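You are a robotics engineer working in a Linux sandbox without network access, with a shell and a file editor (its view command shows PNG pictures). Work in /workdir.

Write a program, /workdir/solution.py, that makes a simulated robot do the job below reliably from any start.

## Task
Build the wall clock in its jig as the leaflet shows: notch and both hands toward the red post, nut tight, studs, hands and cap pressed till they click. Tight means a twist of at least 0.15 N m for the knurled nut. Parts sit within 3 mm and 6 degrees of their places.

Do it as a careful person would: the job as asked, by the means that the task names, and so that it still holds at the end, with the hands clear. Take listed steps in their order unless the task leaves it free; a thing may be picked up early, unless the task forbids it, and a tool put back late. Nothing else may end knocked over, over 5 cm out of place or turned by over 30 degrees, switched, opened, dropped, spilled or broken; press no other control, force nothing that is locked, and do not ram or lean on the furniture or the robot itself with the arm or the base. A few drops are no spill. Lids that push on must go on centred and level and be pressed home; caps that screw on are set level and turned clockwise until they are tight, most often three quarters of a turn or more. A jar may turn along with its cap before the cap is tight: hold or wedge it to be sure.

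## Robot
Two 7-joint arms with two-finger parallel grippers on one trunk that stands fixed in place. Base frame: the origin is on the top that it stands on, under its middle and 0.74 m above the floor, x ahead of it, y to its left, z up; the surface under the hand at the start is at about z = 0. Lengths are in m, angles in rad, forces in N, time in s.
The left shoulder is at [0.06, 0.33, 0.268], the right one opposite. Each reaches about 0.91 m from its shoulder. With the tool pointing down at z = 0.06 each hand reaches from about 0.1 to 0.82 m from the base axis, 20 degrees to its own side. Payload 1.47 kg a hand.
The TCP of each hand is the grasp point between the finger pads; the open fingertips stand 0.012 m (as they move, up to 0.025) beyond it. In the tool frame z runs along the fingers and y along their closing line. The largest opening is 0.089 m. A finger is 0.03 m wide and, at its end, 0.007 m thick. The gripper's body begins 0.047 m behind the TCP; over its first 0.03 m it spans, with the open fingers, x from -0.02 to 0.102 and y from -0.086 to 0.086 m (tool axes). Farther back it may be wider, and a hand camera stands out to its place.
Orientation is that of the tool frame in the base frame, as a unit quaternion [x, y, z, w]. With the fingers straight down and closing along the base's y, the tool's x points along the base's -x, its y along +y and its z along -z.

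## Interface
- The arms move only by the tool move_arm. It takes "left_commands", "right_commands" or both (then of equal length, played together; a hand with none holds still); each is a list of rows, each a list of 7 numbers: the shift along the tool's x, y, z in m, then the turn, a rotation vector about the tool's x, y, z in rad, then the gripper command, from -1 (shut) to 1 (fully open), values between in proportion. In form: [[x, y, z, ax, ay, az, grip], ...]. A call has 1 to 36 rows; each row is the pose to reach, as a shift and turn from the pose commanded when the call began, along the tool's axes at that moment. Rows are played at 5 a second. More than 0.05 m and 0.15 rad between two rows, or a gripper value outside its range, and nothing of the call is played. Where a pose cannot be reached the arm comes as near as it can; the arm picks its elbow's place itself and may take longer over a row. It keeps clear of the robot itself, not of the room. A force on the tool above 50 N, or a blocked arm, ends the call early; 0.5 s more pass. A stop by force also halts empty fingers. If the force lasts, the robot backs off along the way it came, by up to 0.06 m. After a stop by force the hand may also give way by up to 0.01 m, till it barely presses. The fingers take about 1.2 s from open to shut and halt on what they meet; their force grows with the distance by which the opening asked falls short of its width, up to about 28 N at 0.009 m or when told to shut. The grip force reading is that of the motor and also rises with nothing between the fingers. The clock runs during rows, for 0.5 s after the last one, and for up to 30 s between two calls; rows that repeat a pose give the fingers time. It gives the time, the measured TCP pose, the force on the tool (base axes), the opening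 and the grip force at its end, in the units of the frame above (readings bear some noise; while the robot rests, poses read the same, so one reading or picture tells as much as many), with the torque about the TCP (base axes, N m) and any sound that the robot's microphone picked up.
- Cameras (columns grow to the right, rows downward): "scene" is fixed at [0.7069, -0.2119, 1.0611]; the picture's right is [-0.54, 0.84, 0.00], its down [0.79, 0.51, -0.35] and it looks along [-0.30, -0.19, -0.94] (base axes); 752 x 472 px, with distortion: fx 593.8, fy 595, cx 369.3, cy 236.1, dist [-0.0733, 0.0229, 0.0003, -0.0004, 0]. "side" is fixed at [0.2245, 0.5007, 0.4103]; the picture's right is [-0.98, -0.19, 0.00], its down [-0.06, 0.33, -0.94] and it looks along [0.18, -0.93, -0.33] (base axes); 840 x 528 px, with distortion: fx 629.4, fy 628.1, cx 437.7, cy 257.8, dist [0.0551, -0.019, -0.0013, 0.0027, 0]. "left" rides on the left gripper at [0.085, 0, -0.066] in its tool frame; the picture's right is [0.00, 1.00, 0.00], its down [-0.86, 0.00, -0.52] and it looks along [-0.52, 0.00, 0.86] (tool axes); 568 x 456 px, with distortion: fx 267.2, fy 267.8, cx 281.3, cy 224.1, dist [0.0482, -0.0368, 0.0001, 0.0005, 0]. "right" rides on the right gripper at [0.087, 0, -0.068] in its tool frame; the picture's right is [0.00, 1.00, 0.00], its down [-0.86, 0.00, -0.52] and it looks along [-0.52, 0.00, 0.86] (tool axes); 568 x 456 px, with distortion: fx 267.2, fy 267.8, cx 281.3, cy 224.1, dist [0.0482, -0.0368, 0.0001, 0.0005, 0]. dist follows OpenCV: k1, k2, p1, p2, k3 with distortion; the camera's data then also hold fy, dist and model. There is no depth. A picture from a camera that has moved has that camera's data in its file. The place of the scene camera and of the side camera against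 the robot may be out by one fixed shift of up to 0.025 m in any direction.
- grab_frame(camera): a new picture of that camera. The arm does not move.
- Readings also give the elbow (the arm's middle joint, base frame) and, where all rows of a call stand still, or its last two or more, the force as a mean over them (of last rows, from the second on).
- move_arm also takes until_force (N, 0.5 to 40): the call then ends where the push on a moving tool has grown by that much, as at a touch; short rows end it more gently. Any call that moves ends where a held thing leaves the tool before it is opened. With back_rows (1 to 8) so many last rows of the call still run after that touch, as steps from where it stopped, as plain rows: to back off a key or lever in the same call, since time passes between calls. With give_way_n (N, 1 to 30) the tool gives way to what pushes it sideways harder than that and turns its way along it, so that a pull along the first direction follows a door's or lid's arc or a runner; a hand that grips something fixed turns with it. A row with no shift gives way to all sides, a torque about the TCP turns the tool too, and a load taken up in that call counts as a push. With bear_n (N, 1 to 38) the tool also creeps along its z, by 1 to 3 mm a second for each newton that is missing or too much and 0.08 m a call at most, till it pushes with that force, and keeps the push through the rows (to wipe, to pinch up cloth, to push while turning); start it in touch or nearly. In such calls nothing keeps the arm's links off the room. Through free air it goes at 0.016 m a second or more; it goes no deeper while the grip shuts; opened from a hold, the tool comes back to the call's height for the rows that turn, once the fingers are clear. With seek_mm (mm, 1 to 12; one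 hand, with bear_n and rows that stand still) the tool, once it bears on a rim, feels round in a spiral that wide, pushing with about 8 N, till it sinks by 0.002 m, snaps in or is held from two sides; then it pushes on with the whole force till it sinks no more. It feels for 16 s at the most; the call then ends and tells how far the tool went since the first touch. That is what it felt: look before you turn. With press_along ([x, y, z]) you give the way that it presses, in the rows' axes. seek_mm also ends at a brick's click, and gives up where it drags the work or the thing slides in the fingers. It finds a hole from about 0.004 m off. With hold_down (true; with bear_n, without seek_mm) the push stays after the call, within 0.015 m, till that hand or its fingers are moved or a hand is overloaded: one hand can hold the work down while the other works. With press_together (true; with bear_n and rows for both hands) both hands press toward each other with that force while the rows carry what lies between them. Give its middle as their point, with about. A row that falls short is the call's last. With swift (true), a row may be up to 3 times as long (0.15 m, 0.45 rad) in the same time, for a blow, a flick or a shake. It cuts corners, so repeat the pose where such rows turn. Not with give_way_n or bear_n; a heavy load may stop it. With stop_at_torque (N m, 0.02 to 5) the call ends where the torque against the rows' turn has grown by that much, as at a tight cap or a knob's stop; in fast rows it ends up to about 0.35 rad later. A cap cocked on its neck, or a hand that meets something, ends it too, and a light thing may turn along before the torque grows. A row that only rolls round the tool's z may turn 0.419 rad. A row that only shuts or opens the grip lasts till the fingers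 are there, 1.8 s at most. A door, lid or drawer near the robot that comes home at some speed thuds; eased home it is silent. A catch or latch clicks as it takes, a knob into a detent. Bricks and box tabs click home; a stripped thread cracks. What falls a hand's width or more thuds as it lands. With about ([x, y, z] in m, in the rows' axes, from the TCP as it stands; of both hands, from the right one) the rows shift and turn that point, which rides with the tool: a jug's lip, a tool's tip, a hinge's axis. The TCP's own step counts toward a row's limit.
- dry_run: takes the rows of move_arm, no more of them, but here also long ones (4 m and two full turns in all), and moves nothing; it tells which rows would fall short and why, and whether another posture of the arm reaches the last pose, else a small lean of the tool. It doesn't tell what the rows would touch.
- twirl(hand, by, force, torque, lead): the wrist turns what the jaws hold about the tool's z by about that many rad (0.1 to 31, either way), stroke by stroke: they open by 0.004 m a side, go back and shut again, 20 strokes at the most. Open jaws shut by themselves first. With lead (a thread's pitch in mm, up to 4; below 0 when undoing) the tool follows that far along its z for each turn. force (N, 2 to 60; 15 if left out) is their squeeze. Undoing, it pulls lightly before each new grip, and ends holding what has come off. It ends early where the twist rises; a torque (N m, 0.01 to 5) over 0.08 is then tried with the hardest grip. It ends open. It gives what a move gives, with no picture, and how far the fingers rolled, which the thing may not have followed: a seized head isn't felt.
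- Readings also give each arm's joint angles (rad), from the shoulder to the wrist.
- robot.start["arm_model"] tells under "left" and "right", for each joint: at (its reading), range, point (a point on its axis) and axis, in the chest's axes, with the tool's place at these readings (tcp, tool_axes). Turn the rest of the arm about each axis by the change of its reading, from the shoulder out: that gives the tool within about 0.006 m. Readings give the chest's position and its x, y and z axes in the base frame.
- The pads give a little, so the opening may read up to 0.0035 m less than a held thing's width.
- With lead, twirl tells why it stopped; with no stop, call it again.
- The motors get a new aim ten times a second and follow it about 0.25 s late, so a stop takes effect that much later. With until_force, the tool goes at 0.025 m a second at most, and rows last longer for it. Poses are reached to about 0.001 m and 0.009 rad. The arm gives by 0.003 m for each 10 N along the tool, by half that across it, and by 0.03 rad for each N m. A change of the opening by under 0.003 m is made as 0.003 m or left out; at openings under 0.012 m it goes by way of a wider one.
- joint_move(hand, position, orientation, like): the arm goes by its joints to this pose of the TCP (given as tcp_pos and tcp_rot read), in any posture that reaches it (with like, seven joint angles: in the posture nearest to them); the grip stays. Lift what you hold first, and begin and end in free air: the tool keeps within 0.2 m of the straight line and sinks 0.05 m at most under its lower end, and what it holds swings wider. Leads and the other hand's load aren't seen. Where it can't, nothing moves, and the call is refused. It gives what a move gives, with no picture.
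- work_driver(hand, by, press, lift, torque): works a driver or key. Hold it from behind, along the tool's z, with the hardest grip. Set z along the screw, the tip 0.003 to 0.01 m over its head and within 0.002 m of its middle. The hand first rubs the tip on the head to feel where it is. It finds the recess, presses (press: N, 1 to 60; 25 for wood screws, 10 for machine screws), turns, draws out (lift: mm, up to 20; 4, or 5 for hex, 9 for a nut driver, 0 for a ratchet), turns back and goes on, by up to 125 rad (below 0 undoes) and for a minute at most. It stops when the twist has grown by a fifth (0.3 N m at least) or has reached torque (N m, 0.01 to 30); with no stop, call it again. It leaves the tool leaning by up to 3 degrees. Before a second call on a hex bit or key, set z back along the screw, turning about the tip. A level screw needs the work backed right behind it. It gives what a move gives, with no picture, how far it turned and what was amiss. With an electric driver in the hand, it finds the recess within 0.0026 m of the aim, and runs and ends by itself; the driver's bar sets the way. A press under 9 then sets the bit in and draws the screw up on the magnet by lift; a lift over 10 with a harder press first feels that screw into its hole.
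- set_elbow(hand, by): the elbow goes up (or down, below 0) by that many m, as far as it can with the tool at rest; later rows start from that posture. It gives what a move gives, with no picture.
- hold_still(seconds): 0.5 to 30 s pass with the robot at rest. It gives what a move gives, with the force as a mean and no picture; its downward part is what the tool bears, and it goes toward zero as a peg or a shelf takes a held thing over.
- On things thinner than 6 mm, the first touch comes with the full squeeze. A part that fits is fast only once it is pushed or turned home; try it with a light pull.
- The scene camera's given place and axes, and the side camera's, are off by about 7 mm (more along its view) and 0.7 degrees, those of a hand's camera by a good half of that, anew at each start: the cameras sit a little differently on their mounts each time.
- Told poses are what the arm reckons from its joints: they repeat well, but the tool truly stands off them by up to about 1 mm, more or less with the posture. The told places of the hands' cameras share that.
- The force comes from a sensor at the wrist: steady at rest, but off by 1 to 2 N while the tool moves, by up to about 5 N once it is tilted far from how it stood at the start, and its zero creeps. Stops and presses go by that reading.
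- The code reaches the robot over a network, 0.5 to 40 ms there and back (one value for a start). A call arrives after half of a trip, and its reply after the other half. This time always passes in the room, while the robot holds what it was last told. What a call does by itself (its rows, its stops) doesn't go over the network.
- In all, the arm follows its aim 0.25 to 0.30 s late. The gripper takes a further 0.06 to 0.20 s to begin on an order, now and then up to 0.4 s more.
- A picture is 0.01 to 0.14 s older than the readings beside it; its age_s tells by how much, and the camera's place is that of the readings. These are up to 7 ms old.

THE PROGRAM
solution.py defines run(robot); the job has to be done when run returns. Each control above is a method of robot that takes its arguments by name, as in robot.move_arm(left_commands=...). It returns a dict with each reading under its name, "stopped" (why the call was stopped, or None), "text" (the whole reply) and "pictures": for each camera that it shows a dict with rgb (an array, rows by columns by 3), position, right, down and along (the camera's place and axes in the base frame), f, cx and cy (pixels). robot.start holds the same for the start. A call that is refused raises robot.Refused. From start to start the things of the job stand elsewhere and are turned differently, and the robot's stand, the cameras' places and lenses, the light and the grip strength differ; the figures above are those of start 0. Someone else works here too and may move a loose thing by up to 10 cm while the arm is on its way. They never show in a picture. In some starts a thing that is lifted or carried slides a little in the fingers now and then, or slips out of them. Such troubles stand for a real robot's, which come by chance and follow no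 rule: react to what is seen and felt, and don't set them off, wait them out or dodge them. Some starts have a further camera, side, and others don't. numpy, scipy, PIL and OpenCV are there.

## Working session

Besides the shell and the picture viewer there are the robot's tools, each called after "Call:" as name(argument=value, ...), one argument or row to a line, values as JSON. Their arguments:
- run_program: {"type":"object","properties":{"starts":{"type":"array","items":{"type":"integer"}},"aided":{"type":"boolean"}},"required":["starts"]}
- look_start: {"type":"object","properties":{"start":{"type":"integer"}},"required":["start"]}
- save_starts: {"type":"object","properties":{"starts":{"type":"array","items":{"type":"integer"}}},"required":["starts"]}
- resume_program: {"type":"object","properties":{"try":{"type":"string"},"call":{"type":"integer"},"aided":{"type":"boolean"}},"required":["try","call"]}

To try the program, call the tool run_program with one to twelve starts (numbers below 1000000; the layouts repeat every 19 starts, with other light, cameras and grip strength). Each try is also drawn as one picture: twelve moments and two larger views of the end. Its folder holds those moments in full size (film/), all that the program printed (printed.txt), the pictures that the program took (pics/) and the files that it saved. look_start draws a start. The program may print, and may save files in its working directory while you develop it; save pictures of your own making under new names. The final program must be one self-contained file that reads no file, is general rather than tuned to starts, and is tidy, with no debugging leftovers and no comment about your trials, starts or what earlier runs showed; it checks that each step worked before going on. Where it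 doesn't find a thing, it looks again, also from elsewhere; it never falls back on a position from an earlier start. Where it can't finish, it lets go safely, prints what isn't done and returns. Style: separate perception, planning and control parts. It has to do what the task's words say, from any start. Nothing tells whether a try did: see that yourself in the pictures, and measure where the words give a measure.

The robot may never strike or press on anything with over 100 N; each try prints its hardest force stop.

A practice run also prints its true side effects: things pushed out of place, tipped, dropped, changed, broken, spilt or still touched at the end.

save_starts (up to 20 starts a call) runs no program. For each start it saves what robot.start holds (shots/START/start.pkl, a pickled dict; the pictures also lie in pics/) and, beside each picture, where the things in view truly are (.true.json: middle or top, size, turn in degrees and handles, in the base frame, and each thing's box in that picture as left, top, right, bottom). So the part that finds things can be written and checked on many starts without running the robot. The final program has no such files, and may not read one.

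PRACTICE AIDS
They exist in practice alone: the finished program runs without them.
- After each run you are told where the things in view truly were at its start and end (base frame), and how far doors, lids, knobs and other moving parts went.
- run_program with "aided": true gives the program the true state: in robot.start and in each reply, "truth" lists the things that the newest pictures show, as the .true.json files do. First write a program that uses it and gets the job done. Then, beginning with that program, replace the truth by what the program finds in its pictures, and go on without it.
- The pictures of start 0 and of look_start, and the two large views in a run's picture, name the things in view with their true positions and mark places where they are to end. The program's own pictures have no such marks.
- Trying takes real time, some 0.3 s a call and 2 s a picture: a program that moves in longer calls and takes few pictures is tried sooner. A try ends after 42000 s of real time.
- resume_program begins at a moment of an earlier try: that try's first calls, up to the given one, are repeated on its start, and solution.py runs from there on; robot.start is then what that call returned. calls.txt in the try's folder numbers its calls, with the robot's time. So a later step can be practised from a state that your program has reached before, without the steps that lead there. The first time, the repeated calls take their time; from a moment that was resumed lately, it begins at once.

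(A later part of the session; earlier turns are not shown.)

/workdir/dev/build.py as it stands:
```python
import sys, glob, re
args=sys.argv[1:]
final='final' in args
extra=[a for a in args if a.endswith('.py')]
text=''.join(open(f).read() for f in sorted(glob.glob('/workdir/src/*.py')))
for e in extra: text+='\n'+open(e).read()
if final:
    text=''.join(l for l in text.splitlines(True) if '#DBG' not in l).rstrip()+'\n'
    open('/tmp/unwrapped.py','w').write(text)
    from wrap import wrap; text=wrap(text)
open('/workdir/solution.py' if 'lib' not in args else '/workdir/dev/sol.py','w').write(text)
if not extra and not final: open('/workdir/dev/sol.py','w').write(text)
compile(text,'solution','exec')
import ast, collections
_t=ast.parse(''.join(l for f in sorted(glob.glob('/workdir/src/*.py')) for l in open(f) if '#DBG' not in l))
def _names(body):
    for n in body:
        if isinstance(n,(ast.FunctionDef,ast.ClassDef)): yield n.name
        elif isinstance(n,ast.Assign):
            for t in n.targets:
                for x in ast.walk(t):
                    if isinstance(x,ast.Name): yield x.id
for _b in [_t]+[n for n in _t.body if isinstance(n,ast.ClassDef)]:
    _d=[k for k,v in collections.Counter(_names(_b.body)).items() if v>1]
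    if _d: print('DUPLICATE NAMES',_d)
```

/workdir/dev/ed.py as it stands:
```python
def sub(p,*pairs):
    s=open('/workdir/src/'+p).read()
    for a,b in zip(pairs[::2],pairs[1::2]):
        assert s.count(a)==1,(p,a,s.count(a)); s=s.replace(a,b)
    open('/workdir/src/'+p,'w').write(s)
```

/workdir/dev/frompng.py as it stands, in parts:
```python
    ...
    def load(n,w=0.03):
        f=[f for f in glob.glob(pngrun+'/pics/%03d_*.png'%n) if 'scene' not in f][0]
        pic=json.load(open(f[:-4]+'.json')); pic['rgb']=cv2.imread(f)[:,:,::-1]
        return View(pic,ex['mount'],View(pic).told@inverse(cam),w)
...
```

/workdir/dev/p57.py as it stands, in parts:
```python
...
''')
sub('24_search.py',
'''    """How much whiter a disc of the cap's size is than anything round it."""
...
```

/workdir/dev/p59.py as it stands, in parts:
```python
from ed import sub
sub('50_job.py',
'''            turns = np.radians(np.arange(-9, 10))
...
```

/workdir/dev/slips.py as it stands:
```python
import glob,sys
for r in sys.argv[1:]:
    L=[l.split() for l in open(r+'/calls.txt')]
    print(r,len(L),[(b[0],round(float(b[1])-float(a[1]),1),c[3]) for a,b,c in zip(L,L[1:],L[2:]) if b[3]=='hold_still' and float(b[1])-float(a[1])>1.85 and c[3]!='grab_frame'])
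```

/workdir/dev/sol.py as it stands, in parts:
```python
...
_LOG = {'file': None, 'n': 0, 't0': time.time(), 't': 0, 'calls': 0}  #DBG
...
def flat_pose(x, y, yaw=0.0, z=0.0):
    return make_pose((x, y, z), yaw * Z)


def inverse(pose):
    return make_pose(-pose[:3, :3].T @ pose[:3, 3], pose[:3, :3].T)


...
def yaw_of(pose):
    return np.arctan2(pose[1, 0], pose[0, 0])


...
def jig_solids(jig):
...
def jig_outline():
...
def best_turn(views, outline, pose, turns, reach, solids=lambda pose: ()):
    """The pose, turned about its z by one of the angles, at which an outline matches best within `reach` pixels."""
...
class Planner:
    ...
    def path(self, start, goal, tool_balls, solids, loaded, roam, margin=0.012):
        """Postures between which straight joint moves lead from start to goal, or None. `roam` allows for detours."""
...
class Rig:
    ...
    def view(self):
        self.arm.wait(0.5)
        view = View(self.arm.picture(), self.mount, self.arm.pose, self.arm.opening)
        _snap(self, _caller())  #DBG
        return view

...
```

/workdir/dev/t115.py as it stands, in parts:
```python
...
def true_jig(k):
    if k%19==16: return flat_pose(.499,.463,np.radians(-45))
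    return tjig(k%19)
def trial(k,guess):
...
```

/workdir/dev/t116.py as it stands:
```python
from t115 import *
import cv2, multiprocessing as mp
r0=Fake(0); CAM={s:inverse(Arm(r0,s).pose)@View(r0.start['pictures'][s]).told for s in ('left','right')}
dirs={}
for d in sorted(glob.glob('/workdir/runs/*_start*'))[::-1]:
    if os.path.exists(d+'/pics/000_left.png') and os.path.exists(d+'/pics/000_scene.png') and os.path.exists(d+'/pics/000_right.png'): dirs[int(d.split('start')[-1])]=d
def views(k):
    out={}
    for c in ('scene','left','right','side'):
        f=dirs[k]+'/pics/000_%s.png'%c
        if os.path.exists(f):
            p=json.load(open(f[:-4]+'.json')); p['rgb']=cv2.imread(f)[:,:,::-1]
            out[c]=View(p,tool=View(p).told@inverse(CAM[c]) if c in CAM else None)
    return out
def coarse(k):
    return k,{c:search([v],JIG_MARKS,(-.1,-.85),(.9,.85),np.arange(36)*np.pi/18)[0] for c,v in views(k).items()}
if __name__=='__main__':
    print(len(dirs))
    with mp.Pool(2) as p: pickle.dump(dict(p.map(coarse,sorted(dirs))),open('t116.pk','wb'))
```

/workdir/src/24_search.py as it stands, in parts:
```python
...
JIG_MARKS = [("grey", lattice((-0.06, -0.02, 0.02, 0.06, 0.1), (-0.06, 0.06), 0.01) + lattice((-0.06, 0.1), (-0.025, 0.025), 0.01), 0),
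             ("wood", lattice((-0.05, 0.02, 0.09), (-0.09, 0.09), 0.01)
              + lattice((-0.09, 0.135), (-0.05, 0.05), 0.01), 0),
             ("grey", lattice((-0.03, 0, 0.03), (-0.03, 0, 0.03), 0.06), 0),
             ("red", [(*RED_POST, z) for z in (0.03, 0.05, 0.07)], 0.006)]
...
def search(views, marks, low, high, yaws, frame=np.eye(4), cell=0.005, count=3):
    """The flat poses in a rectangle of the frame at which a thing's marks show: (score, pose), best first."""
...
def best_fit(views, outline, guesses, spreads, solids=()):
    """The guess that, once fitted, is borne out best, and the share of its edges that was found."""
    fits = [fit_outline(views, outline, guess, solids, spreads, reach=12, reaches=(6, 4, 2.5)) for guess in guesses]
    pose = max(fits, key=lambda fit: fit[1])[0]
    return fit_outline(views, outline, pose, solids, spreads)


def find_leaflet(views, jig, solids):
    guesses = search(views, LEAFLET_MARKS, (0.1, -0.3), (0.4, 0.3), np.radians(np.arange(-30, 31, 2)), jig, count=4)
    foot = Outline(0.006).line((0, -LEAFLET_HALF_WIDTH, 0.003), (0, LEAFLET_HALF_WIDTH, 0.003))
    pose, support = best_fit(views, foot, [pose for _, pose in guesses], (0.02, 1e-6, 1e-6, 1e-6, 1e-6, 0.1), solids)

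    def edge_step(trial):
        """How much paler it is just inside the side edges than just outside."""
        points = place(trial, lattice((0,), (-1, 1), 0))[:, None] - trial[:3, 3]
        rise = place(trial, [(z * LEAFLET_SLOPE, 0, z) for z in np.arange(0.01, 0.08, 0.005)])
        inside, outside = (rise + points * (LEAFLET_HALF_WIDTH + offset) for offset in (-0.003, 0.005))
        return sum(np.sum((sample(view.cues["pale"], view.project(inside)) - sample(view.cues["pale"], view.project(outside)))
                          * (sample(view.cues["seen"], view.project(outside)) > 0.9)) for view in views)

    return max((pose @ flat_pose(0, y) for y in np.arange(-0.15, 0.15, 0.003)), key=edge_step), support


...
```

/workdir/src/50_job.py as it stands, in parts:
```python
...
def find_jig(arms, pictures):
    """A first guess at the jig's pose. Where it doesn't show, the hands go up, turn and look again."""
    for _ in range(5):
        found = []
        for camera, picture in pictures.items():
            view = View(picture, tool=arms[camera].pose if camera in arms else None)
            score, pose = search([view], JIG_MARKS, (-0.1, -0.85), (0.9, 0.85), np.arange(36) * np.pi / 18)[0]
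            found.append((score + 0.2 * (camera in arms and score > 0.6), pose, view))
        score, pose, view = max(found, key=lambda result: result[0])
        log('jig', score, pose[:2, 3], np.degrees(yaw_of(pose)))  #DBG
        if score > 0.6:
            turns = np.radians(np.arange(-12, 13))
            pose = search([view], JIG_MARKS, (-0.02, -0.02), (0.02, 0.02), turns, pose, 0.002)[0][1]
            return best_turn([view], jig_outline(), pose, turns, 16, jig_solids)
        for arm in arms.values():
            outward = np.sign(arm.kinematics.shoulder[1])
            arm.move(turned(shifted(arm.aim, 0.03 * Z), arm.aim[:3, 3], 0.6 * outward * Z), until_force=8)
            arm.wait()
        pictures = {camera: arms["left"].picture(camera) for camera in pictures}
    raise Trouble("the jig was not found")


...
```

View /workdir/view/out.png

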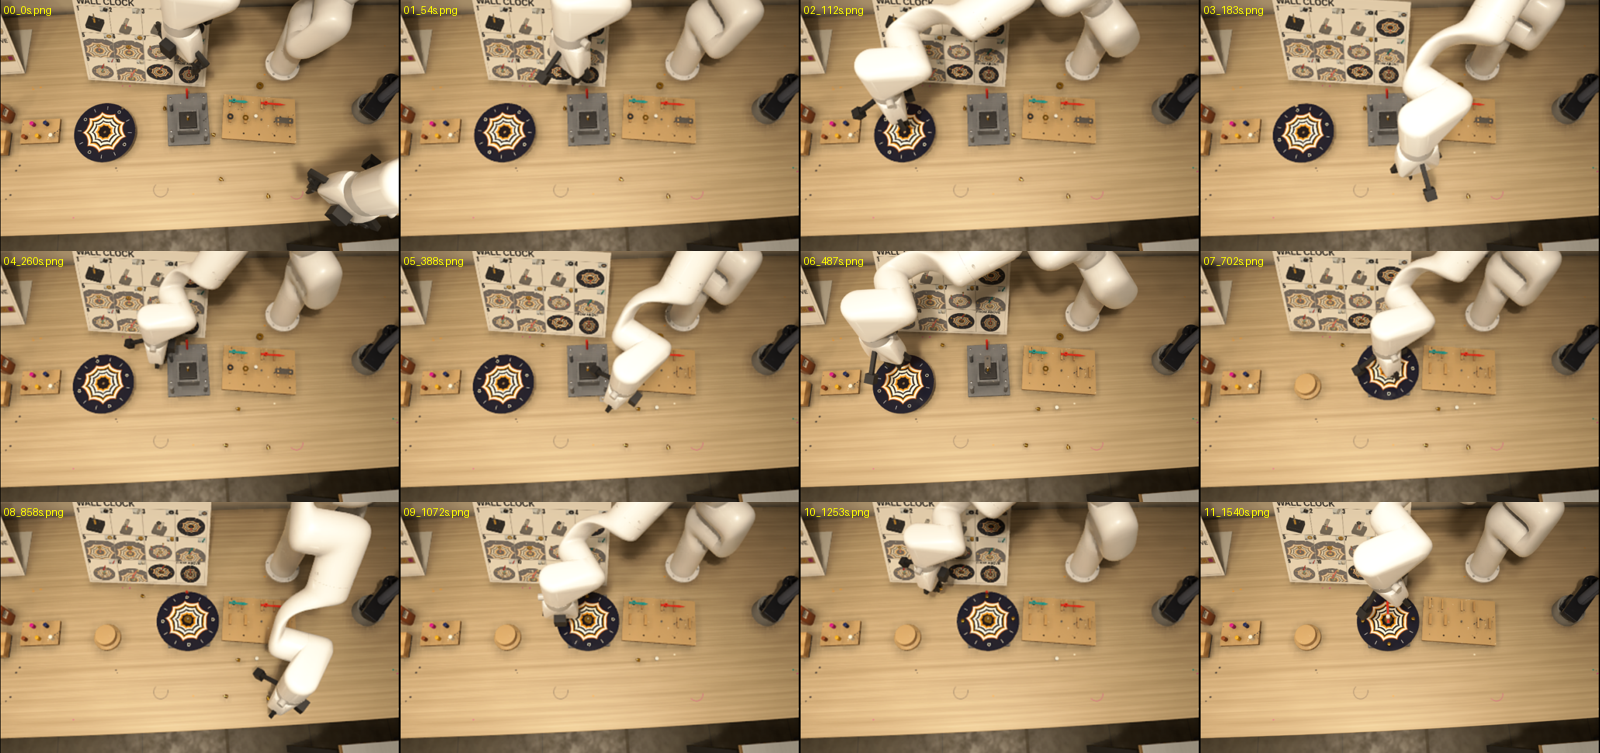

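```bash
cd /workdir/dev; cat > p60.py <<'EOF'
from ed import sub
sub('50_job.py',
'''            turns = np.radians(np.arange(-12, 13))
            pose = search([view], JIG_MARKS, (-0.02, -0.02), (0.02, 0.02), turns, pose, 0.002)[0][1]
            return best_turn([view], jig_outline(), pose, turns, 16, jig_solids)
''','''            return locate_jig(view, pose)
''')
sub('24_search.py',
'''def find_leaflet(views, jig, solids):
''','''def locate_jig(view, guess):
    """The jig's pose near the guess, from one distant view. Its colours tell its place, its edges its turn."""
    pose = search([view], JIG_MARKS, (-0.02, -0.02), (0.02, 0.02), np.radians(np.arange(-9, 10)), guess, 0.002)[0][1]
    guesses = [pose @ flat_pose(0, 0, turn) for turn in np.radians(np.arange(-9, 10, 3))]
    fitted, support = best_fit([view], jig_outline(), guesses, (0.02, 0.02, 0.015, 1e-6, 1e-6, 0.05), jig_solids(pose))
    _LOG['jigsup'] = support  #DBG
    return flat_pose(*pose[:2, 3], yaw_of(fitted if support > 0.5 else pose))


def find_leaflet(views, jig, solids):
''')
EOF
python3 p60.py; cd ..; python3 dev/build.py lib; cd dev; cat > t118.py <<'EOF'
from t116 import *
C=pickle.load(open('t116.pk','rb'))
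def one(k):
    V=views(k); score,c=max((s+0.2*(c in CAM and s>0.6),c) for c,(s,p) in C[k].items()); v=V[c]; p=C[k][c][1]
    g=locate_jig(v,p); e=inverse(true_jig(k))@g; sup=sol._LOG['jigsup']
    t=trial(k if os.path.exists(f'/workdir/shots/{k}') else k%19,g)
    s2=(np.nan,np.nan)
    if C[k]['scene'][0]>0.6: s2=np.degrees(yaw_of(inverse(true_jig(k))@locate_jig(V['scene'],C[k]['scene'][1]))),sol._LOG['jigsup']
    return k,np.linalg.norm(e[:2,3])*1e3,np.degrees(yaw_of(e)),sup,t[0],*t[2],*s2
with mp.Pool(2) as p: R=np.array(p.map(one,sorted(dirs)))
print('pos,yaw,sup,legs,umax,vmin,sceneyaw,scenesup')
for q in (0,5,50,95,100): print(q,np.nanpercentile(R[:,1:],q,axis=0).round(3))
print(R[(R[:,0]==353)|(abs(R[:,2])>1.2)|(R[:,3]<0.65)|(abs(R[:,7])>1.5)])
EOF
OMP_NUM_THREADS=1 timeout 500 python3 t118.py; cd ..; python3 - <<'EOF'
import glob,os,cv2,numpy as np
fs=sorted(glob.glob('runs/090_start357/film/*.png'))
a=cv2.imread(fs[0],0); s=a.shape[1]/400
x0,y0,x1,y1=[int(v*s) for v in (82,40,112,84)]
T=a[y0:y1,x0:x1]
for f in fs:
    b=cv2.imread(f,0); m=cv2.matchTemplate(b[y0-15:y1+15,x0-15:x1+15],T,cv2.TM_CCOEFF_NORMED); print(os.path.basename(f),np.array(np.unravel_index(m.argmax(),m.shape))-15,round(float(m.max()),2),end=' | ')
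x0,y0,x1,y1=[int(v*s) for v in (140,55,165,88)]
T=a[y0:y1,x0:x1]; print()
for f in fs:
    b=cv2.imread(f,0); m=cv2.matchTemplate(b[y0-15:y1+15,x0-15:x1+15],T,cv2.TM_CCOEFF_NORMED); print(os.path.basename(f),np.array(np.unravel_index(m.argmax(),m.shape))-15,round(float(m.max()),2),end=' | ')
EOF
```

```text
pos,yaw,sup,legs,umax,vmin,sceneyaw,scenesup
0 [ 1.208 -0.982  0.77   1.    -0.071 -1.087 -0.964  0.71 ]
5 [ 2.828 -0.501  0.794  1.    -0.058 -1.083 -0.613  0.822]
50 [ 8.673 -0.036  0.884  2.     0.361 -0.992  0.175  0.886]
95 [15.48   0.461  0.941  2.     0.386 -0.818  0.736  0.929]
100 [27.955  0.766  0.965  3.     0.395 -0.818  0.983  0.937]
[[353.       9.5145   0.1904   0.792    2.       0.3838  -0.9839   0.3258   0.9051]]
00_0s.png [0 0] 1.0 | 01_54s.png [0 0] 0.97 | 02_112s.png [-7 15] 0.22 | 03_183s.png [0 0] 0.97 | 04_260s.png [0 0] 0.97 | 05_388s.png [0 0] 0.96 | 06_487s.png [-1  6] 0.23 | 07_702s.png [0 2] 0.93 | 08_858s.png [0 2] 0.93 | 09_1072s.png [0 2] 0.93 | 10_1253s.png [0 2] 0.32 | 11_1540s.png [0 2] 0.94 | 
00_0s.png [0 0] 1.0 | 01_54s.png [ 0 -1] 0.47 | 02_112s.png [0 0] 0.91 | 03_183s.png [0 0] 0.97 | 04_260s.png [13  5] 0.09 | 05_388s.png [0 0] 0.96 | 06_487s.png [-3  2] 0.95 | 07_702s.png [-3  2] 0.95 | 08_858s.png [-3  2] 0.95 | 09_1072s.png [7 5] -0.01 | 10_1253s.png [-3  3] 0.46 | 11_1540s.png [-3  2] 0.47 | 
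```

```bash
cd /workdir && python3 dev/build.py final && python3 dev/lint.py solution.py | grep -v WORD; cp solution.py dev/final_9.py; wc -l solution.py; diff dev/final_8.py dev/final_9.py
```

```text
3595 solution.py
1035a1036,1043
> def locate_jig(view, guess):
>     """The jig's pose near the guess, from one distant view. Its colours tell its place, its edges its turn."""
>     pose = search([view], JIG_MARKS, (-0.02, -0.02), (0.02, 0.02), np.radians(np.arange(-9, 10)), guess, 0.002)[0][1]
>     guesses = [pose @ flat_pose(0, 0, turn) for turn in np.radians(np.arange(-9, 10, 3))]
>     fitted, support = best_fit([view], jig_outline(), guesses, (0.02, 0.02, 0.015, 1e-6, 1e-6, 0.05), jig_solids(pose))
>     return flat_pose(*pose[:2, 3], yaw_of(fitted if support > 0.5 else pose))
> 
> 
2927,2928c2935
<             turns = np.radians(np.arange(-9, 10))
<             return search([view], JIG_MARKS, (-0.02, -0.02), (0.02, 0.02), turns, pose, 0.002)[0][1]
---
>             return locate_jig(view, pose)
2942c2949
<     bench.other_arm.append(Box.spanning(bench.jig, (0.41, -2, 0), (1, 2, 2)))  # the jig's turn is not yet well known
---
>     bench.other_arm.append(Box.spanning(bench.jig, (0.41, -2, 0), (1, 2, 2)))  # the jig's pose is not yet well known
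2946c2953,2954
<     Rig(idle, bench).go([[pose] for pose in poses], 0.02, 3 * np.maximum(0.65 - gaps, 0))
---
>     with suppress(Trouble):  # if it is stopped, the working arm has to go round it where it stands
>         Rig(idle, bench).go([[pose] for pose in poses], 0.02, 3 * np.maximum(0.65 - gaps, 0))
```

Call:
run_program(
  starts=[353,359,360,361,362,363,364,365,366,367,368,369],
)

```text
start 353: the program ran to its end; ended at 1291 s after 813 calls; force stops 0; side effects: none; picture: runs/092_start353/film.png
truly, at the start (base frame, m): steel hanger middle [0.139, 0.2, 0.023], turned 131.0 degrees; rubber washer middle [0.278, 0.319, 0.024], turned -139.0 degrees; poured clock face middle [0.587, 0.592, 0.043], turned -113.0 degrees; brass washer middle [0.239, 0.285, 0.023], turned -139.0 degrees; knurled nut middle [0.566, 0.334, 0.005], turned -67.0 degrees; hour stud middle [0.036, 0.135, 0.006], turned -98.0 degrees; hour stud middle [0.32, 0.063, 0.006], turned 173.0 degrees; hour stud middle [0.482, 0.204, 0.006], turned -30.0 degrees; hour stud middle [0.384, 0.212, 0.006], turned 172.0 degrees; short hour hand middle [0.295, 0.259, 0.026], turned 131.0 degrees; long minute hand middle [0.204, 0.18, 0.026], turned 131.0 degrees; white cap middle [0.288, 0.479, 0.006], turned 161.0 degrees; clock movement middle [0.428, 0.393, 0.075], turned -135.0 degrees; leaflet middle [0.574, 0.118, 0.133], turned -136.0 degrees; drying stand middle [0.587, 0.592, 0.02], turned -113.0 degrees; parts board middle [0.206, 0.25, 0.011], turned -139.0 degrees
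truly, at the end (base frame, m): steel hanger middle [0.442, 0.377, 0.062], turned -137.0 degrees; rubber washer middle [0.427, 0.392, 0.064], turned -29.0 degrees; poured clock face middle [0.427, 0.392, 0.068], turned -135.0 degrees; brass washer middle [0.427, 0.392, 0.072], turned 14.0 degrees; knurled nut middle [0.427, 0.393, 0.078], turned -72.0 degrees; hour stud middle [0.483, 0.336, 0.074], turned 69.0 degrees; hour stud middle [0.37, 0.336, 0.074], turned 87.0 degrees; hour stud middle [0.483, 0.449, 0.074], turned 117.0 degrees; short hour hand middle [0.439, 0.381, 0.089], turned -134.0 degrees; long minute hand middle [0.446, 0.374, 0.096], turned -135.0 degrees; white cap middle [0.427, 0.393, 0.106], turned 146.0 degrees; clock movement middle [0.427, 0.393, 0.075], turned -135.0 degrees; leaflet middle [0.574, 0.118, 0.133], turned -136.0 degrees; drying stand middle [0.587, 0.592, 0.02], turned -113.0 degrees; parts board middle [0.206, 0.25, 0.011], turned -139.0 degrees

start 359: the program ran to its end; ended at 1351 s after 859 calls; force stops 0; side effects: none; picture: runs/092_start359/film.png
truly, at the start (base frame, m): steel hanger middle [0.189, -0.146, 0.023], turned 45.0 degrees; rubber washer middle [0.318, -0.276, 0.024], turned 135.0 degrees; poured clock face middle [0.645, -0.452, 0.043], turned 171.0 degrees; brass washer middle [0.281, -0.239, 0.023], turned 135.0 degrees; knurled nut middle [0.218, -0.308, 0.012], turned -19.0 degrees; hour stud middle [0.524, -0.327, 0.006], turned -161.0 degrees; hour stud middle [0.382, -0.458, 0.016], turned 86.0 degrees; hour stud middle [0.113, -0.25, 0.006], turned 24.0 degrees; hour stud middle [0.472, -0.128, 0.006], turned 107.0 degrees; short hour hand middle [0.259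, -0.297, 0.026], turned 45.0 degrees; long minute hand middle [0.174, -0.212, 0.026], turned 45.0 degrees; white cap middle [0.364, -0.029, 0.006], turned 36.0 degrees; leaflet middle [0.22, -0.601, 0.133], turned 133.0 degrees; clock movement middle [0.428, -0.392, 0.075], turned 135.0 degrees; drying stand middle [0.645, -0.452, 0.02], turned 171.0 degrees
truly, at the end (base frame, m): steel hanger middle [0.413, -0.406, 0.062], turned 134.0 degrees; rubber washer middle [0.428, -0.392, 0.064], turned 134.0 degrees; poured clock face middle [0.429, -0.392, 0.068], turned 135.0 degrees; brass washer middle [0.428, -0.392, 0.072], turned -16.0 degrees; knurled nut middle [0.428, -0.392, 0.078], turned 1.0 degrees; hour stud middle [0.485, -0.449, 0.074], turned 71.0 degrees; hour stud middle [0.372, -0.335, 0.074], turned 53.0 degrees; hour stud middle [0.485, -0.335, 0.074], turned 54.0 degrees; hour stud middle [0.372, -0.448, 0.074], turned 79.0 degrees; short hour hand middle [0.416, -0.403, 0.089], turned 135.0 degrees; long minute hand middle [0.409, -0.41, 0.096], turned 135.0 degrees; white cap middle [0.428, -0.392, 0.106], turned -10.0 degrees; clock movement middle [0.428, -0.392, 0.075], turned 135.0 degrees; leaflet middle [0.22, -0.601, 0.133], turned 133.0 degrees; drying stand middle [0.645, -0.452, 0.02], turned 171.0 degrees; parts board middle [0.244, -0.209, 0.011], turned 135.0 degrees

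start 360: the program ran to its end; ended at 1248 s after 797 calls; force stops 0; side effects: none; picture: runs/092_start360/film.png
truly, at the start (base frame, m): steel hanger middle [0.278, -0.175, 0.023], turned 47.0 degrees; rubber washer middle [0.412, -0.299, 0.024], turned 137.0 degrees; poured clock face middle [0.678, -0.588, 0.043], turned 140.0 degrees; brass washer middle [0.374, -0.263, 0.023], turned 137.0 degrees; knurled nut middle [0.387, -0.377, 0.012], turned 145.0 degrees; hour stud middle [0.248, -0.074, 0.006], turned 101.0 degrees; hour stud middle [0.653, -0.196, 0.006], turned 4.0 degrees; hour stud middle [0.517, -0.097, 0.006], turned -98.0 degrees; hour stud middle [0.297, -0.349, 0.006], turned 119.0 degrees; short hour hand middle [0.354, -0.323, 0.026], turned 47.0 degrees; long minute hand middle [0.266, -0.241, 0.026], turned 47.0 degrees; white cap middle [0.65, -0.394, 0.006], turned 76.0 degrees; leaflet middle [0.267, -0.604, 0.133], turned 121.0 degrees; clock movement middle [0.534, -0.428, 0.075], turned 135.0 degrees; drying stand middle [0.678, -0.588, 0.02], turned 140.0 degrees; parts board middle [0.335, -0.235, 0.011], turned 137.0 degrees
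truly, at the end (base frame, m): steel hanger middle [0.519, -0.442, 0.062], turned 134.0 degrees; rubber washer middle [0.534, -0.428, 0.064], turned 135.0 degrees; poured clock face middle [0.534, -0.428, 0.068], turned 135.0 degrees; brass washer middle [0.533, -0.428, 0.072], turned 134.0 degrees; knurled nut middle [0.533, -0.428, 0.078], turned 154.0 degrees; hour stud middle [0.477, -0.372, 0.074], turned 90.0 degrees; hour stud middle [0.59, -0.484, 0.074], turned 90.0 degrees; hour stud middle [0.477, -0.485, 0.074], turned 88.0 degrees; hour stud middle [0.59, -0.371, 0.074], turned 92.0 degrees; short hour hand middle [0.522, -0.439, 0.089], turned 135.0 degrees; long minute hand middle [0.515, -0.446, 0.096], turned 135.0 degrees; white cap middle [0.533, -0.428, 0.106], turned 91.0 degrees; clock movement middle [0.533, -0.428, 0.075], turned 135.0 degrees; drying stand middle [0.678, -0.588, 0.02], turned 140.0 degrees; parts board middle [0.335, -0.235, 0.011], turned 137.0 degrees; leaflet middle [0.267, -0.604, 0.133], turned 121.0 degrees

start 361: the program ran to its end; ended at 1325 s after 837 calls; force stops 0; side effects: none; picture: runs/092_start361/film.png
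truly, at the start (base frame, m): steel hanger middle [0.224, -0.14, 0.023], turned 45.0 degrees; rubber washer middle [0.354, -0.269, 0.024], turned 135.0 degrees; poured clock face middle [0.636, -0.592, 0.043], turned 104.0 degrees; brass washer middle [0.317, -0.233, 0.023], turned 135.0 degrees; knurled nut middle [0.146, -0.051, 0.005], turned 89.0 degrees; hour stud middle [0.417, -0.111, 0.006], turned -117.0 degrees; hour stud middle [0.334, -0.421, 0.006], turned 151.0 degrees; hour stud middle [0.52, -0.253, 0.006], turned 13.0 degrees; hour stud middle [0.257, -0.405, 0.006], turned -51.0 degrees; short hour hand middle [0.295, -0.291, 0.026], turned 45.0 degrees; long minute hand middle [0.21, -0.207, 0.026], turned 45.0 degrees; white cap middle [0.196, -0.318, 0.006], turned 131.0 degrees; clock movement middle [0.463, -0.428, 0.075], turned 135.0 degrees; leaflet middle [0.268, -0.664, 0.133], turned 144.0 degrees; drying stand middle [0.636, -0.592, 0.02], turned 104.0 degrees; parts board middle [0.28, -0.202, 0.011], turned 135.0 degrees
truly, at the end (base frame, m): steel hanger middle [0.448, -0.442, 0.062], turned 135.0 degrees; rubber washer middle [0.463, -0.427, 0.064], turned 105.0 degrees; poured clock face middle [0.464, -0.427, 0.068], turned 135.0 degrees; brass washer middle [0.463, -0.427, 0.072], turned 105.0 degrees; knurled nut middle [0.463, -0.427, 0.078], turned -4.0 degrees; hour stud middle [0.407, -0.37, 0.074], turned 85.0 degrees; hour stud middle [0.52, -0.37, 0.074], turned 71.0 degrees; hour stud middle [0.407, -0.483, 0.074], turned 77.0 degrees; hour stud middle [0.52, -0.484, 0.074], turned 78.0 degrees; short hour hand middle [0.451, -0.439, 0.089], turned 135.0 degrees; long minute hand middle [0.445, -0.446, 0.096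], turned 137.0 degrees; white cap middle [0.463, -0.427, 0.106], turned 122.0 degrees; clock movement middle [0.463, -0.427, 0.075], turned 135.0 degrees; drying stand middle [0.636, -0.592, 0.02], turned 104.0 degrees; leaflet middle [0.268, -0.664, 0.133], turned 144.0 degrees; parts board middle [0.28, -0.202, 0.011], turned 135.0 degrees

start 362: the program ran to its end; ended at 1389 s after 907 calls; force stops 0; side effects: none; picture: runs/092_start362/film.png
truly, at the start (base frame, m): steel hanger middle [0.229, -0.164, 0.023], turned 42.0 degrees; rubber washer middle [0.352, -0.3, 0.024], turned 132.0 degrees; poured clock face middle [0.731, -0.55, 0.043], turned 132.0 degrees; brass washer middle [0.317, -0.261, 0.023], turned 132.0 degrees; knurled nut middle [0.403, -0.488, 0.005], turned -80.0 degrees; hour stud middle [0.566, -0.3, 0.006], turned -127.0 degrees; hour stud middle [0.283, -0.004, 0.006], turned 178.0 degrees; hour stud middle [0.381, -0.38, 0.006], turned 47.0 degrees; hour stud middle [0.291, -0.107, 0.008], turned 39.0 degrees; short hour hand middle [0.292, -0.318, 0.026], turned 42.0 degrees; long minute hand middle [0.211, -0.229, 0.026], turned 42.0 degrees; white cap middle [0.56, -0.501, 0.006], turned -92.0 degrees; leaflet middle [0.332, -0.659, 0.133], turned 137.0 degrees; clock movement middle [0.499, -0.392, 0.075], turned 135.0 degrees; parts board middle [0.281, -0.229, 0.011], turned 132.0 degrees
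truly, at the end (base frame, m): steel hanger middle [0.484, -0.407, 0.062], turned 135.0 degrees; rubber washer middle [0.499, -0.392, 0.064], turned 104.0 degrees; poured clock face middle [0.498, -0.393, 0.069], turned 135.0 degrees; brass washer middle [0.498, -0.392, 0.072], turned 103.0 degrees; knurled nut middle [0.498, -0.392, 0.078], turned -60.0 degrees; hour stud middle [0.442, -0.449, 0.074], turned 98.0 degrees; hour stud middle [0.555, -0.45, 0.074], turned 95.0 degrees; hour stud middle [0.442, -0.336, 0.074], turned 82.0 degrees; hour stud middle [0.555, -0.336, 0.074], turned 86.0 degrees; short hour hand middle [0.486, -0.404, 0.089], turned 135.0 degrees; long minute hand middle [0.479, -0.411, 0.096], turned 135.0 degrees; white cap middle [0.498, -0.392, 0.106], turned -54.0 degrees; clock movement middle [0.498, -0.392, 0.075], turned 135.0 degrees; leaflet middle [0.332, -0.659, 0.133], turned 137.0 degrees; parts board middle [0.281, -0.229, 0.011], turned 132.0 degrees; drying stand middle [0.731, -0.55, 0.02], turned 132.0 degrees

start 363: the program ran to its end; ended at 1427 s after 886 calls; force stops 0; side effects: none; picture: runs/092_start363/film.png
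truly, at the start (base frame, m): steel hanger middle [0.134, 0.032, 0.023], turned 132.0 degrees; rubber washer middle [0.269, 0.155, 0.024], turned -138.0 degrees; poured clock face middle [0.401, 0.435, 0.043], turned -130.0 degrees; brass washer middle [0.231, 0.12, 0.023], turned -138.0 degrees; knurled nut middle [0.258, 0.331, 0.005], turned -144.0 degrees; hour stud middle [0.424, 0.337, 0.006], turned 133.0 degrees; hour stud middle [0.366, 0.06, 0.006], turned 159.0 degrees; hour stud middle [0.184, -0.103, 0.006], turned 81.0 degrees; hour stud middle [0.177, 0.287, 0.006], turned 67.0 degrees; short hour hand middle [0.288, 0.096, 0.026], turned 132.0 degrees; long minute hand middle [0.199, 0.015, 0.026], turned 132.0 degrees; white cap middle [0.458, 0.296, 0.006], turned 39.0 degrees; leaflet middle [0.567, 0.049, 0.133], turned -136.0 degrees; clock movement middle [0.357, 0.251, 0.075], turned -135.0 degrees; parts board middle [0.199, 0.084, 0.011], turned -138.0 degrees
truly, at the end (base frame, m): steel hanger middle [0.372, 0.237, 0.062], turned -135.0 degrees; rubber washer middle [0.357, 0.251, 0.064], turned -104.0 degrees; poured clock face middle [0.357, 0.252, 0.068], turned -135.0 degrees; brass washer middle [0.357, 0.251, 0.072], turned -106.0 degrees; knurled nut middle [0.357, 0.252, 0.078], turned -138.0 degrees; hour stud middle [0.3, 0.196, 0.074], turned -162.0 degrees; hour stud middle [0.301, 0.309, 0.074], turned 57.0 degrees; hour stud middle [0.414, 0.309, 0.074], turned -101.0 degrees; hour stud middle [0.414, 0.195, 0.074], turned 46.0 degrees; short hour hand middle [0.368, 0.24, 0.089], turned -135.0 degrees; long minute hand middle [0.376, 0.233, 0.096], turned -135.0 degrees; white cap middle [0.357, 0.252, 0.106],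 turned 39.0 degrees; clock movement middle [0.357, 0.252, 0.075], turned -135.0 degrees; drying stand middle [0.401, 0.435, 0.02], turned -130.0 degrees; parts board middle [0.199, 0.084, 0.011], turned -138.0 degrees; leaflet middle [0.567, 0.049, 0.133], turned -136.0 degrees

start 364: the program ran to its end; ended at 1275 s after 794 calls; force stops 0; side effects: none; picture: runs/092_start364/film.png
truly, at the start (base frame, m): steel hanger middle [0.217, 0.189, 0.023], turned 135.0 degrees; rubber washer middle [0.346, 0.318, 0.024], turned -135.0 degrees; poured clock face middle [0.686, 0.567, 0.043], turned -132.0 degrees; brass washer middle [0.31, 0.282, 0.023], turned -135.0 degrees; knurled nut middle [0.377, 0.059, 0.005], turned -84.0 degrees; hour stud middle [0.351, 0.484, 0.006], turned 160.0 degrees; hour stud middle [0.294, 0.098, 0.006], turned 28.0 degrees; hour stud middle [0.163, 0.356, 0.006], turned -148.0 degrees; hour stud middle [0.34, 0.421, 0.006], turned -33.0 degrees; short hour hand middle [0.368, 0.259, 0.026], turned 135.0 degrees; long minute hand middle [0.283, 0.174, 0.026], turned 135.0 degrees; white cap middle [0.437, 0.222, 0.006], turned 162.0 degrees; clock movement middle [0.463, 0.428, 0.075], turned -135.0 degrees; parts board middle [0.279, 0.244, 0.011], turned -135.0 degrees; leaflet middle [0.674, 0.19, 0.133], turned -145.0 degrees
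truly, at the end (base frame, m): steel hanger middle [0.477, 0.413, 0.062], turned -136.0 degrees; rubber washer middle [0.462, 0.428, 0.064], turned -126.0 degrees; poured clock face middle [0.462, 0.428, 0.068], turned -135.0 degrees; brass washer middle [0.463, 0.428, 0.072], turned 137.0 degrees; knurled nut middle [0.462, 0.428, 0.078], turned -55.0 degrees; hour stud middle [0.519, 0.372, 0.074], turned 95.0 degrees; hour stud middle [0.519, 0.485, 0.074], turned 113.0 degrees; hour stud middle [0.406, 0.372, 0.074], turned 93.0 degrees; hour stud middle [0.406, 0.485, 0.074], turned 148.0 degrees; short hour hand middle [0.474, 0.416, 0.089], turned -135.0 degrees; long minute hand middle [0.481, 0.409, 0.096], turned -135.0 degrees; white cap middle [0.462, 0.428, 0.106], turned 177.0 degrees; clock movement middle [0.462, 0.428, 0.075], turned -135.0 degrees; parts board middle [0.279, 0.244, 0.011], turned -135.0 degrees; drying stand middle [0.686, 0.567, 0.02], turned -132.0 degrees; leaflet middle [0.674, 0.19, 0.133], turned -145.0 degrees

start 365: the program ran to its end; ended at 1401 s after 905 calls; force stops 0; side effects: none; picture: runs/092_start365/film.png
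truly, at the start (base frame, m): steel hanger middle [0.252, 0.153, 0.023], turned 135.0 degrees; rubber washer middle [0.382, 0.283, 0.024], turned -135.0 degrees; poured clock face middle [0.603, 0.543, 0.043], turned -120.0 degrees; brass washer middle [0.345, 0.246, 0.023], turned -135.0 degrees; knurled nut middle [0.569, 0.292, 0.011], turned 152.0 degrees; hour stud middle [0.21, 0.096, 0.006], turned 74.0 degrees; hour stud middle [0.56, 0.366, 0.016], turned -178.0 degrees; hour stud middle [0.075, 0.138, 0.006], turned -109.0 degrees; hour stud middle [0.203, 0.412, 0.006], turned -74.0 degrees; short hour hand middle [0.403, 0.224, 0.026], turned 135.0 degrees; long minute hand middle [0.319, 0.139, 0.026], turned 135.0 degrees; white cap middle [0.47, 0.197, 0.006], turned -157.0 degrees; clock movement middle [0.499, 0.392, 0.075], turned -135.0 degrees; drying stand middle [0.603, 0.543, 0.02], turned -120.0 degrees; parts board middle [0.315, 0.209, 0.011], turned -135.0 degrees
truly, at the end (base frame, m): steel hanger middle [0.513, 0.376, 0.062], turned -135.0 degrees; rubber washer middle [0.499, 0.392, 0.064], turned -135.0 degrees; poured clock face middle [0.499, 0.392, 0.068], turned -135.0 degrees; brass washer middle [0.499, 0.391, 0.072], turned -106.0 degrees; knurled nut middle [0.498, 0.392, 0.078], turned 159.0 degrees; hour stud middle [0.442, 0.449, 0.074], turned -113.0 degrees; hour stud middle [0.555, 0.449, 0.074], turned -124.0 degrees; hour stud middle [0.442, 0.336, 0.074], turned 111.0 degrees; hour stud middle [0.555, 0.335, 0.074], turned 131.0 degrees; short hour hand middle [0.51, 0.38, 0.089], turned -135.0 degrees; long minute hand middle [0.517, 0.373, 0.096], turned -135.0 degrees; white cap middle [0.498, 0.392,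 0.106], turned -142.0 degrees; clock movement middle [0.498, 0.392, 0.075], turned -135.0 degrees; drying stand middle [0.603, 0.543, 0.02], turned -120.0 degrees; parts board middle [0.315, 0.209, 0.011], turned -135.0 degrees; leaflet middle [0.694, 0.183, 0.133], turned -146.0 degrees

start 366: the program ran to its end; ended at 1397 s after 904 calls; force stops 0; side effects: none; picture: runs/092_start366/film.png
truly, at the start (base frame, m): steel hanger middle [0.338, -0.178, 0.023], turned 42.0 degrees; rubber washer middle [0.461, -0.314, 0.024], turned 132.0 degrees; poured clock face middle [0.716, -0.539, 0.043], turned 171.0 degrees; brass washer middle [0.426, -0.275, 0.023], turned 132.0 degrees; knurled nut middle [0.589, -0.248, 0.005], turned 95.0 degrees; hour stud middle [0.581, -0.336, 0.006], turned 40.0 degrees; hour stud middle [0.423, -0.032, 0.006], turned -125.0 degrees; hour stud middle [0.292, -0.32, 0.006], turned 85.0 degrees; hour stud middle [0.216, -0.295, 0.006], turned 170.0 degrees; short hour hand middle [0.401, -0.333, 0.026], turned 42.0 degrees; long minute hand middle [0.32, -0.243, 0.026], turned 42.0 degrees; white cap middle [0.323, -0.446, 0.006], turned 115.0 degrees; leaflet middle [0.258, -0.564, 0.133], turned 135.0 degrees; clock movement middle [0.534, -0.428, 0.075], turned 135.0 degrees; parts board middle [0.39, -0.243, 0.011], turned 132.0 degrees; drying stand middle [0.716, -0.539, 0.02], turned 171.0 degrees
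truly, at the end (base frame, m): steel hanger middle [0.519, -0.443, 0.062], turned 135.0 degrees; rubber washer middle [0.533, -0.428, 0.064], turned 105.0 degrees; poured clock face middle [0.534, -0.428, 0.068], turned 135.0 degrees; brass washer middle [0.533, -0.428, 0.072], turned 104.0 degrees; knurled nut middle [0.533, -0.428, 0.078], turned 67.0 degrees; hour stud middle [0.477, -0.485, 0.074], turned 145.0 degrees; hour stud middle [0.59, -0.485, 0.074], turned 178.0 degrees; hour stud middle [0.59, -0.372, 0.074], turned 95.0 degrees; hour stud middle [0.477, -0.372, 0.074], turned 83.0 degrees; short hour hand middle [0.522, -0.439, 0.089], turned 135.0 degrees; long minute hand middle [0.515, -0.446, 0.096], turned 135.0 degrees; white cap middle [0.533, -0.428, 0.106], turned 129.0 degrees; clock movement middle [0.533, -0.428, 0.075], turned 135.0 degrees; parts board middle [0.39, -0.243, 0.011], turned 132.0 degrees; leaflet middle [0.258, -0.564, 0.133], turned 135.0 degrees; drying stand middle [0.716, -0.539, 0.02], turned 171.0 degrees

start 367: the program ran to its end; ended at 1208 s after 767 calls; force stops 0; side effects: none; picture: runs/092_start367/film.png
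truly, at the start (base frame, m): steel hanger middle [0.263, 0.256, 0.023], turned 135.0 degrees; rubber washer middle [0.392, 0.386, 0.024], turned -135.0 degrees; poured clock face middle [0.692, 0.645, 0.043], turned -164.0 degrees; brass washer middle [0.355, 0.349, 0.023], turned -135.0 degrees; knurled nut middle [0.38, 0.611, 0.005], turned -144.0 degrees; hour stud middle [0.5, 0.283, 0.006], turned 110.0 degrees; hour stud middle [0.156, 0.504, 0.006], turned 134.0 degrees; hour stud middle [0.24, 0.451, 0.006], turned -35.0 degrees; hour stud middle [0.352, 0.043, 0.006], turned 66.0 degrees; short hour hand middle [0.414, 0.327, 0.026], turned 135.0 degrees; long minute hand middle [0.33, 0.242, 0.026], turned 135.0 degrees; white cap middle [0.173, 0.462, 0.006], turned 51.0 degrees; leaflet middle [0.728, 0.239, 0.133], turned -131.0 degrees; parts board middle [0.325, 0.311, 0.011], turned -135.0 degrees
truly, at the end (base frame, m): steel hanger middle [0.513, 0.448, 0.062], turned -135.0 degrees; rubber washer middle [0.498, 0.463, 0.064], turned -133.0 degrees; poured clock face middle [0.498, 0.463, 0.068], turned -135.0 degrees; brass washer middle [0.498, 0.462, 0.072], turned -158.0 degrees; knurled nut middle [0.498, 0.463, 0.078], turned -179.0 degrees; hour stud middle [0.441, 0.519, 0.074], turned -88.0 degrees; hour stud middle [0.441, 0.406, 0.074], turned -93.0 degrees; hour stud middle [0.554, 0.52, 0.074], turned 126.0 degrees; hour stud middle [0.555, 0.407, 0.074], turned -82.0 degrees; short hour hand middle [0.51, 0.451, 0.089], turned -135.0 degrees; long minute hand middle [0.517, 0.444, 0.096], turned -135.0 degrees; white cap middle [0.498, 0.463, 0.106], turned 13.0 degrees; clock movement middle [0.498, 0.463, 0.075], turned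 -135.0 degrees; leaflet middle [0.728, 0.239, 0.133], turned -131.0 degrees; parts board middle [0.325, 0.311, 0.011], turned -135.0 degrees; drying stand middle [0.692, 0.645, 0.02], turned -164.0 degrees

start 368: the program ran to its end; ended at 1324 s after 865 calls; force stops 0; side effects: none; picture: runs/092_start368/film.png
truly, at the start (base frame, m): steel hanger middle [0.205, 0.104, 0.023], turned 135.0 degrees; rubber washer middle [0.335, 0.232, 0.024], turned -135.0 degrees; poured clock face middle [0.505, 0.538, 0.043], turned -166.0 degrees; brass washer middle [0.298, 0.196, 0.023], turned -135.0 degrees; knurled nut middle [0.26, -0.014, 0.005], turned -105.0 degrees; hour stud middle [0.131, 0.217, 0.006], turned 160.0 degrees; hour stud middle [0.372, 0.307, 0.016], turned -104.0 degrees; hour stud middle [0.072, 0.043, 0.006], turned -67.0 degrees; hour stud middle [0.069, 0.088, 0.006], turned -66.0 degrees; short hour hand middle [0.357, 0.173, 0.026], turned 135.0 degrees; long minute hand middle [0.271, 0.089, 0.026], turned 135.0 degrees; white cap middle [0.28, 0.349, 0.006], turned -16.0 degrees; leaflet middle [0.613, 0.092, 0.133], turned -141.0 degrees; clock movement middle [0.428, 0.322, 0.075], turned -135.0 degrees; parts board middle [0.268, 0.158, 0.011], turned -135.0 degrees; drying stand middle [0.505, 0.537, 0.02], turned -166.0 degrees
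truly, at the end (base frame, m): steel hanger middle [0.442, 0.307, 0.062], turned -136.0 degrees; rubber washer middle [0.427, 0.322, 0.064], turned -108.0 degrees; poured clock face middle [0.427, 0.322, 0.068], turned -135.0 degrees; brass washer middle [0.427, 0.321, 0.072], turned -107.0 degrees; knurled nut middle [0.427, 0.322, 0.078], turned -81.0 degrees; hour stud middle [0.484, 0.266, 0.074], turned 103.0 degrees; hour stud middle [0.484, 0.379, 0.074], turned 82.0 degrees; hour stud middle [0.371, 0.266, 0.074], turned 67.0 degrees; hour stud middle [0.371, 0.379, 0.074], turned 53.0 degrees; short hour hand middle [0.439, 0.31, 0.089], turned -135.0 degrees; long minute hand middle [0.446, 0.303, 0.096], turned -135.0 degrees; white cap middle [0.427, 0.322, 0.106], turned 89.0 degrees; clock movement middle [0.427, 0.322, 0.075], turned -135.0 degrees; parts board middle [0.268, 0.158, 0.011], turned -135.0 degrees; drying stand middle [0.505, 0.537, 0.02], turned -166.0 degrees; leaflet middle [0.613, 0.092, 0.133], turned -141.0 degrees

start 369: the program ran to its end; ended at 1385 s after 887 calls; force stops 0; side effects: none; picture: runs/092_start369/film.png
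truly, at the start (base frame, m): steel hanger middle [0.247, -0.15, 0.023], turned 44.0 degrees; rubber washer middle [0.374, -0.282, 0.024], turned 134.0 degrees; poured clock face middle [0.705, -0.591, 0.043], turned 164.0 degrees; brass washer middle [0.338, -0.245, 0.023], turned 134.0 degrees; knurled nut middle [0.386, -0.487, 0.005], turned -50.0 degrees; hour stud middle [0.33, -0.008, 0.006], turned -160.0 degrees; hour stud middle [0.55, -0.127, 0.006], turned 176.0 degrees; hour stud middle [0.464, -0.273, 0.006], turned -153.0 degrees; hour stud middle [0.315, -0.444, 0.006], turned 32.0 degrees; short hour hand middle [0.315, -0.302, 0.026], turned 44.0 degrees; long minute hand middle [0.232, -0.216, 0.026], turned 44.0 degrees; white cap middle [0.292, -0.198, 0.02], turned -23.0 degrees; clock movement middle [0.499, -0.392, 0.075], turned 135.0 degrees; leaflet middle [0.232, -0.573, 0.133], turned 132.0 degrees; parts board middle [0.301, -0.213, 0.011], turned 134.0 degrees; drying stand middle [0.705, -0.591, 0.02], turned 164.0 degrees
truly, at the end (base frame, m): steel hanger middle [0.483, -0.407, 0.062], turned 135.0 degrees; rubber washer middle [0.499, -0.392, 0.064], turned 104.0 degrees; poured clock face middle [0.499, -0.392, 0.068], turned 135.0 degrees; brass washer middle [0.499, -0.392, 0.072], turned 134.0 degrees; knurled nut middle [0.499, -0.392, 0.078], turned -55.0 degrees; hour stud middle [0.443, -0.448, 0.074], turned 92.0 degrees; hour stud middle [0.556, -0.335, 0.074], turned -45.0 degrees; hour stud middle [0.556, -0.448, 0.074], turned 81.0 degrees; hour stud middle [0.443, -0.335, 0.074], turned 89.0 degrees; short hour hand middle [0.487, -0.404, 0.089], turned 136.0 degrees; long minute hand middle [0.48, -0.41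, 0.096], turned 135.0 degrees; white cap middle [0.499, -0.392, 0.106], turned -65.0 degrees; clock movement middle [0.499, -0.392, 0.075], turned 135.0 degrees; leaflet middle [0.232, -0.573, 0.133], turned 132.0 degrees; drying stand middle [0.705, -0.591, 0.02], turned 164.0 degrees; parts board middle [0.301, -0.21, 0.011], turned 134.0 degrees
```

```bash
cd /workdir && for d in runs/092_start*; do echo "== $d: $(wc -l < $d/printed.txt) lines"; cat $d/printed.txt | head -10; done; python3 dev/slips.py runs/092_start*; ls runs/092_start353/film | head -20
```

```text
== runs/092_start353: 0 lines
== runs/092_start359: 0 lines
== runs/092_start360: 0 lines
== runs/092_start361: 0 lines
== runs/092_start362: 0 lines
== runs/092_start363: 0 lines
== runs/092_start364: 0 lines
== runs/092_start365: 0 lines
== runs/092_start366: 0 lines
== runs/092_start367: 0 lines
== runs/092_start368: 0 lines
== runs/092_start369: 0 lines
runs/092_start353 806 []
runs/092_start359 851 []
runs/092_start360 794 []
runs/092_start361 831 []
runs/092_start362 901 []
runs/092_start363 886 []
runs/092_start364 790 []
runs/092_start365 905 []
runs/092_start366 903 [('414', 2.0, 'move_arm')]
runs/092_start367 760 []
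runs/092_start368 859 []
runs/092_start369 885 [('317', 2.0, 'move_arm')]
00_0s.png
01_37s.png
02_101s.png
03_143s.png
04_190s.png
05_264s.png
06_417s.png
07_620s.png
08_769s.png
09_898s.png
10_1107s.png
11_1291s.png
```

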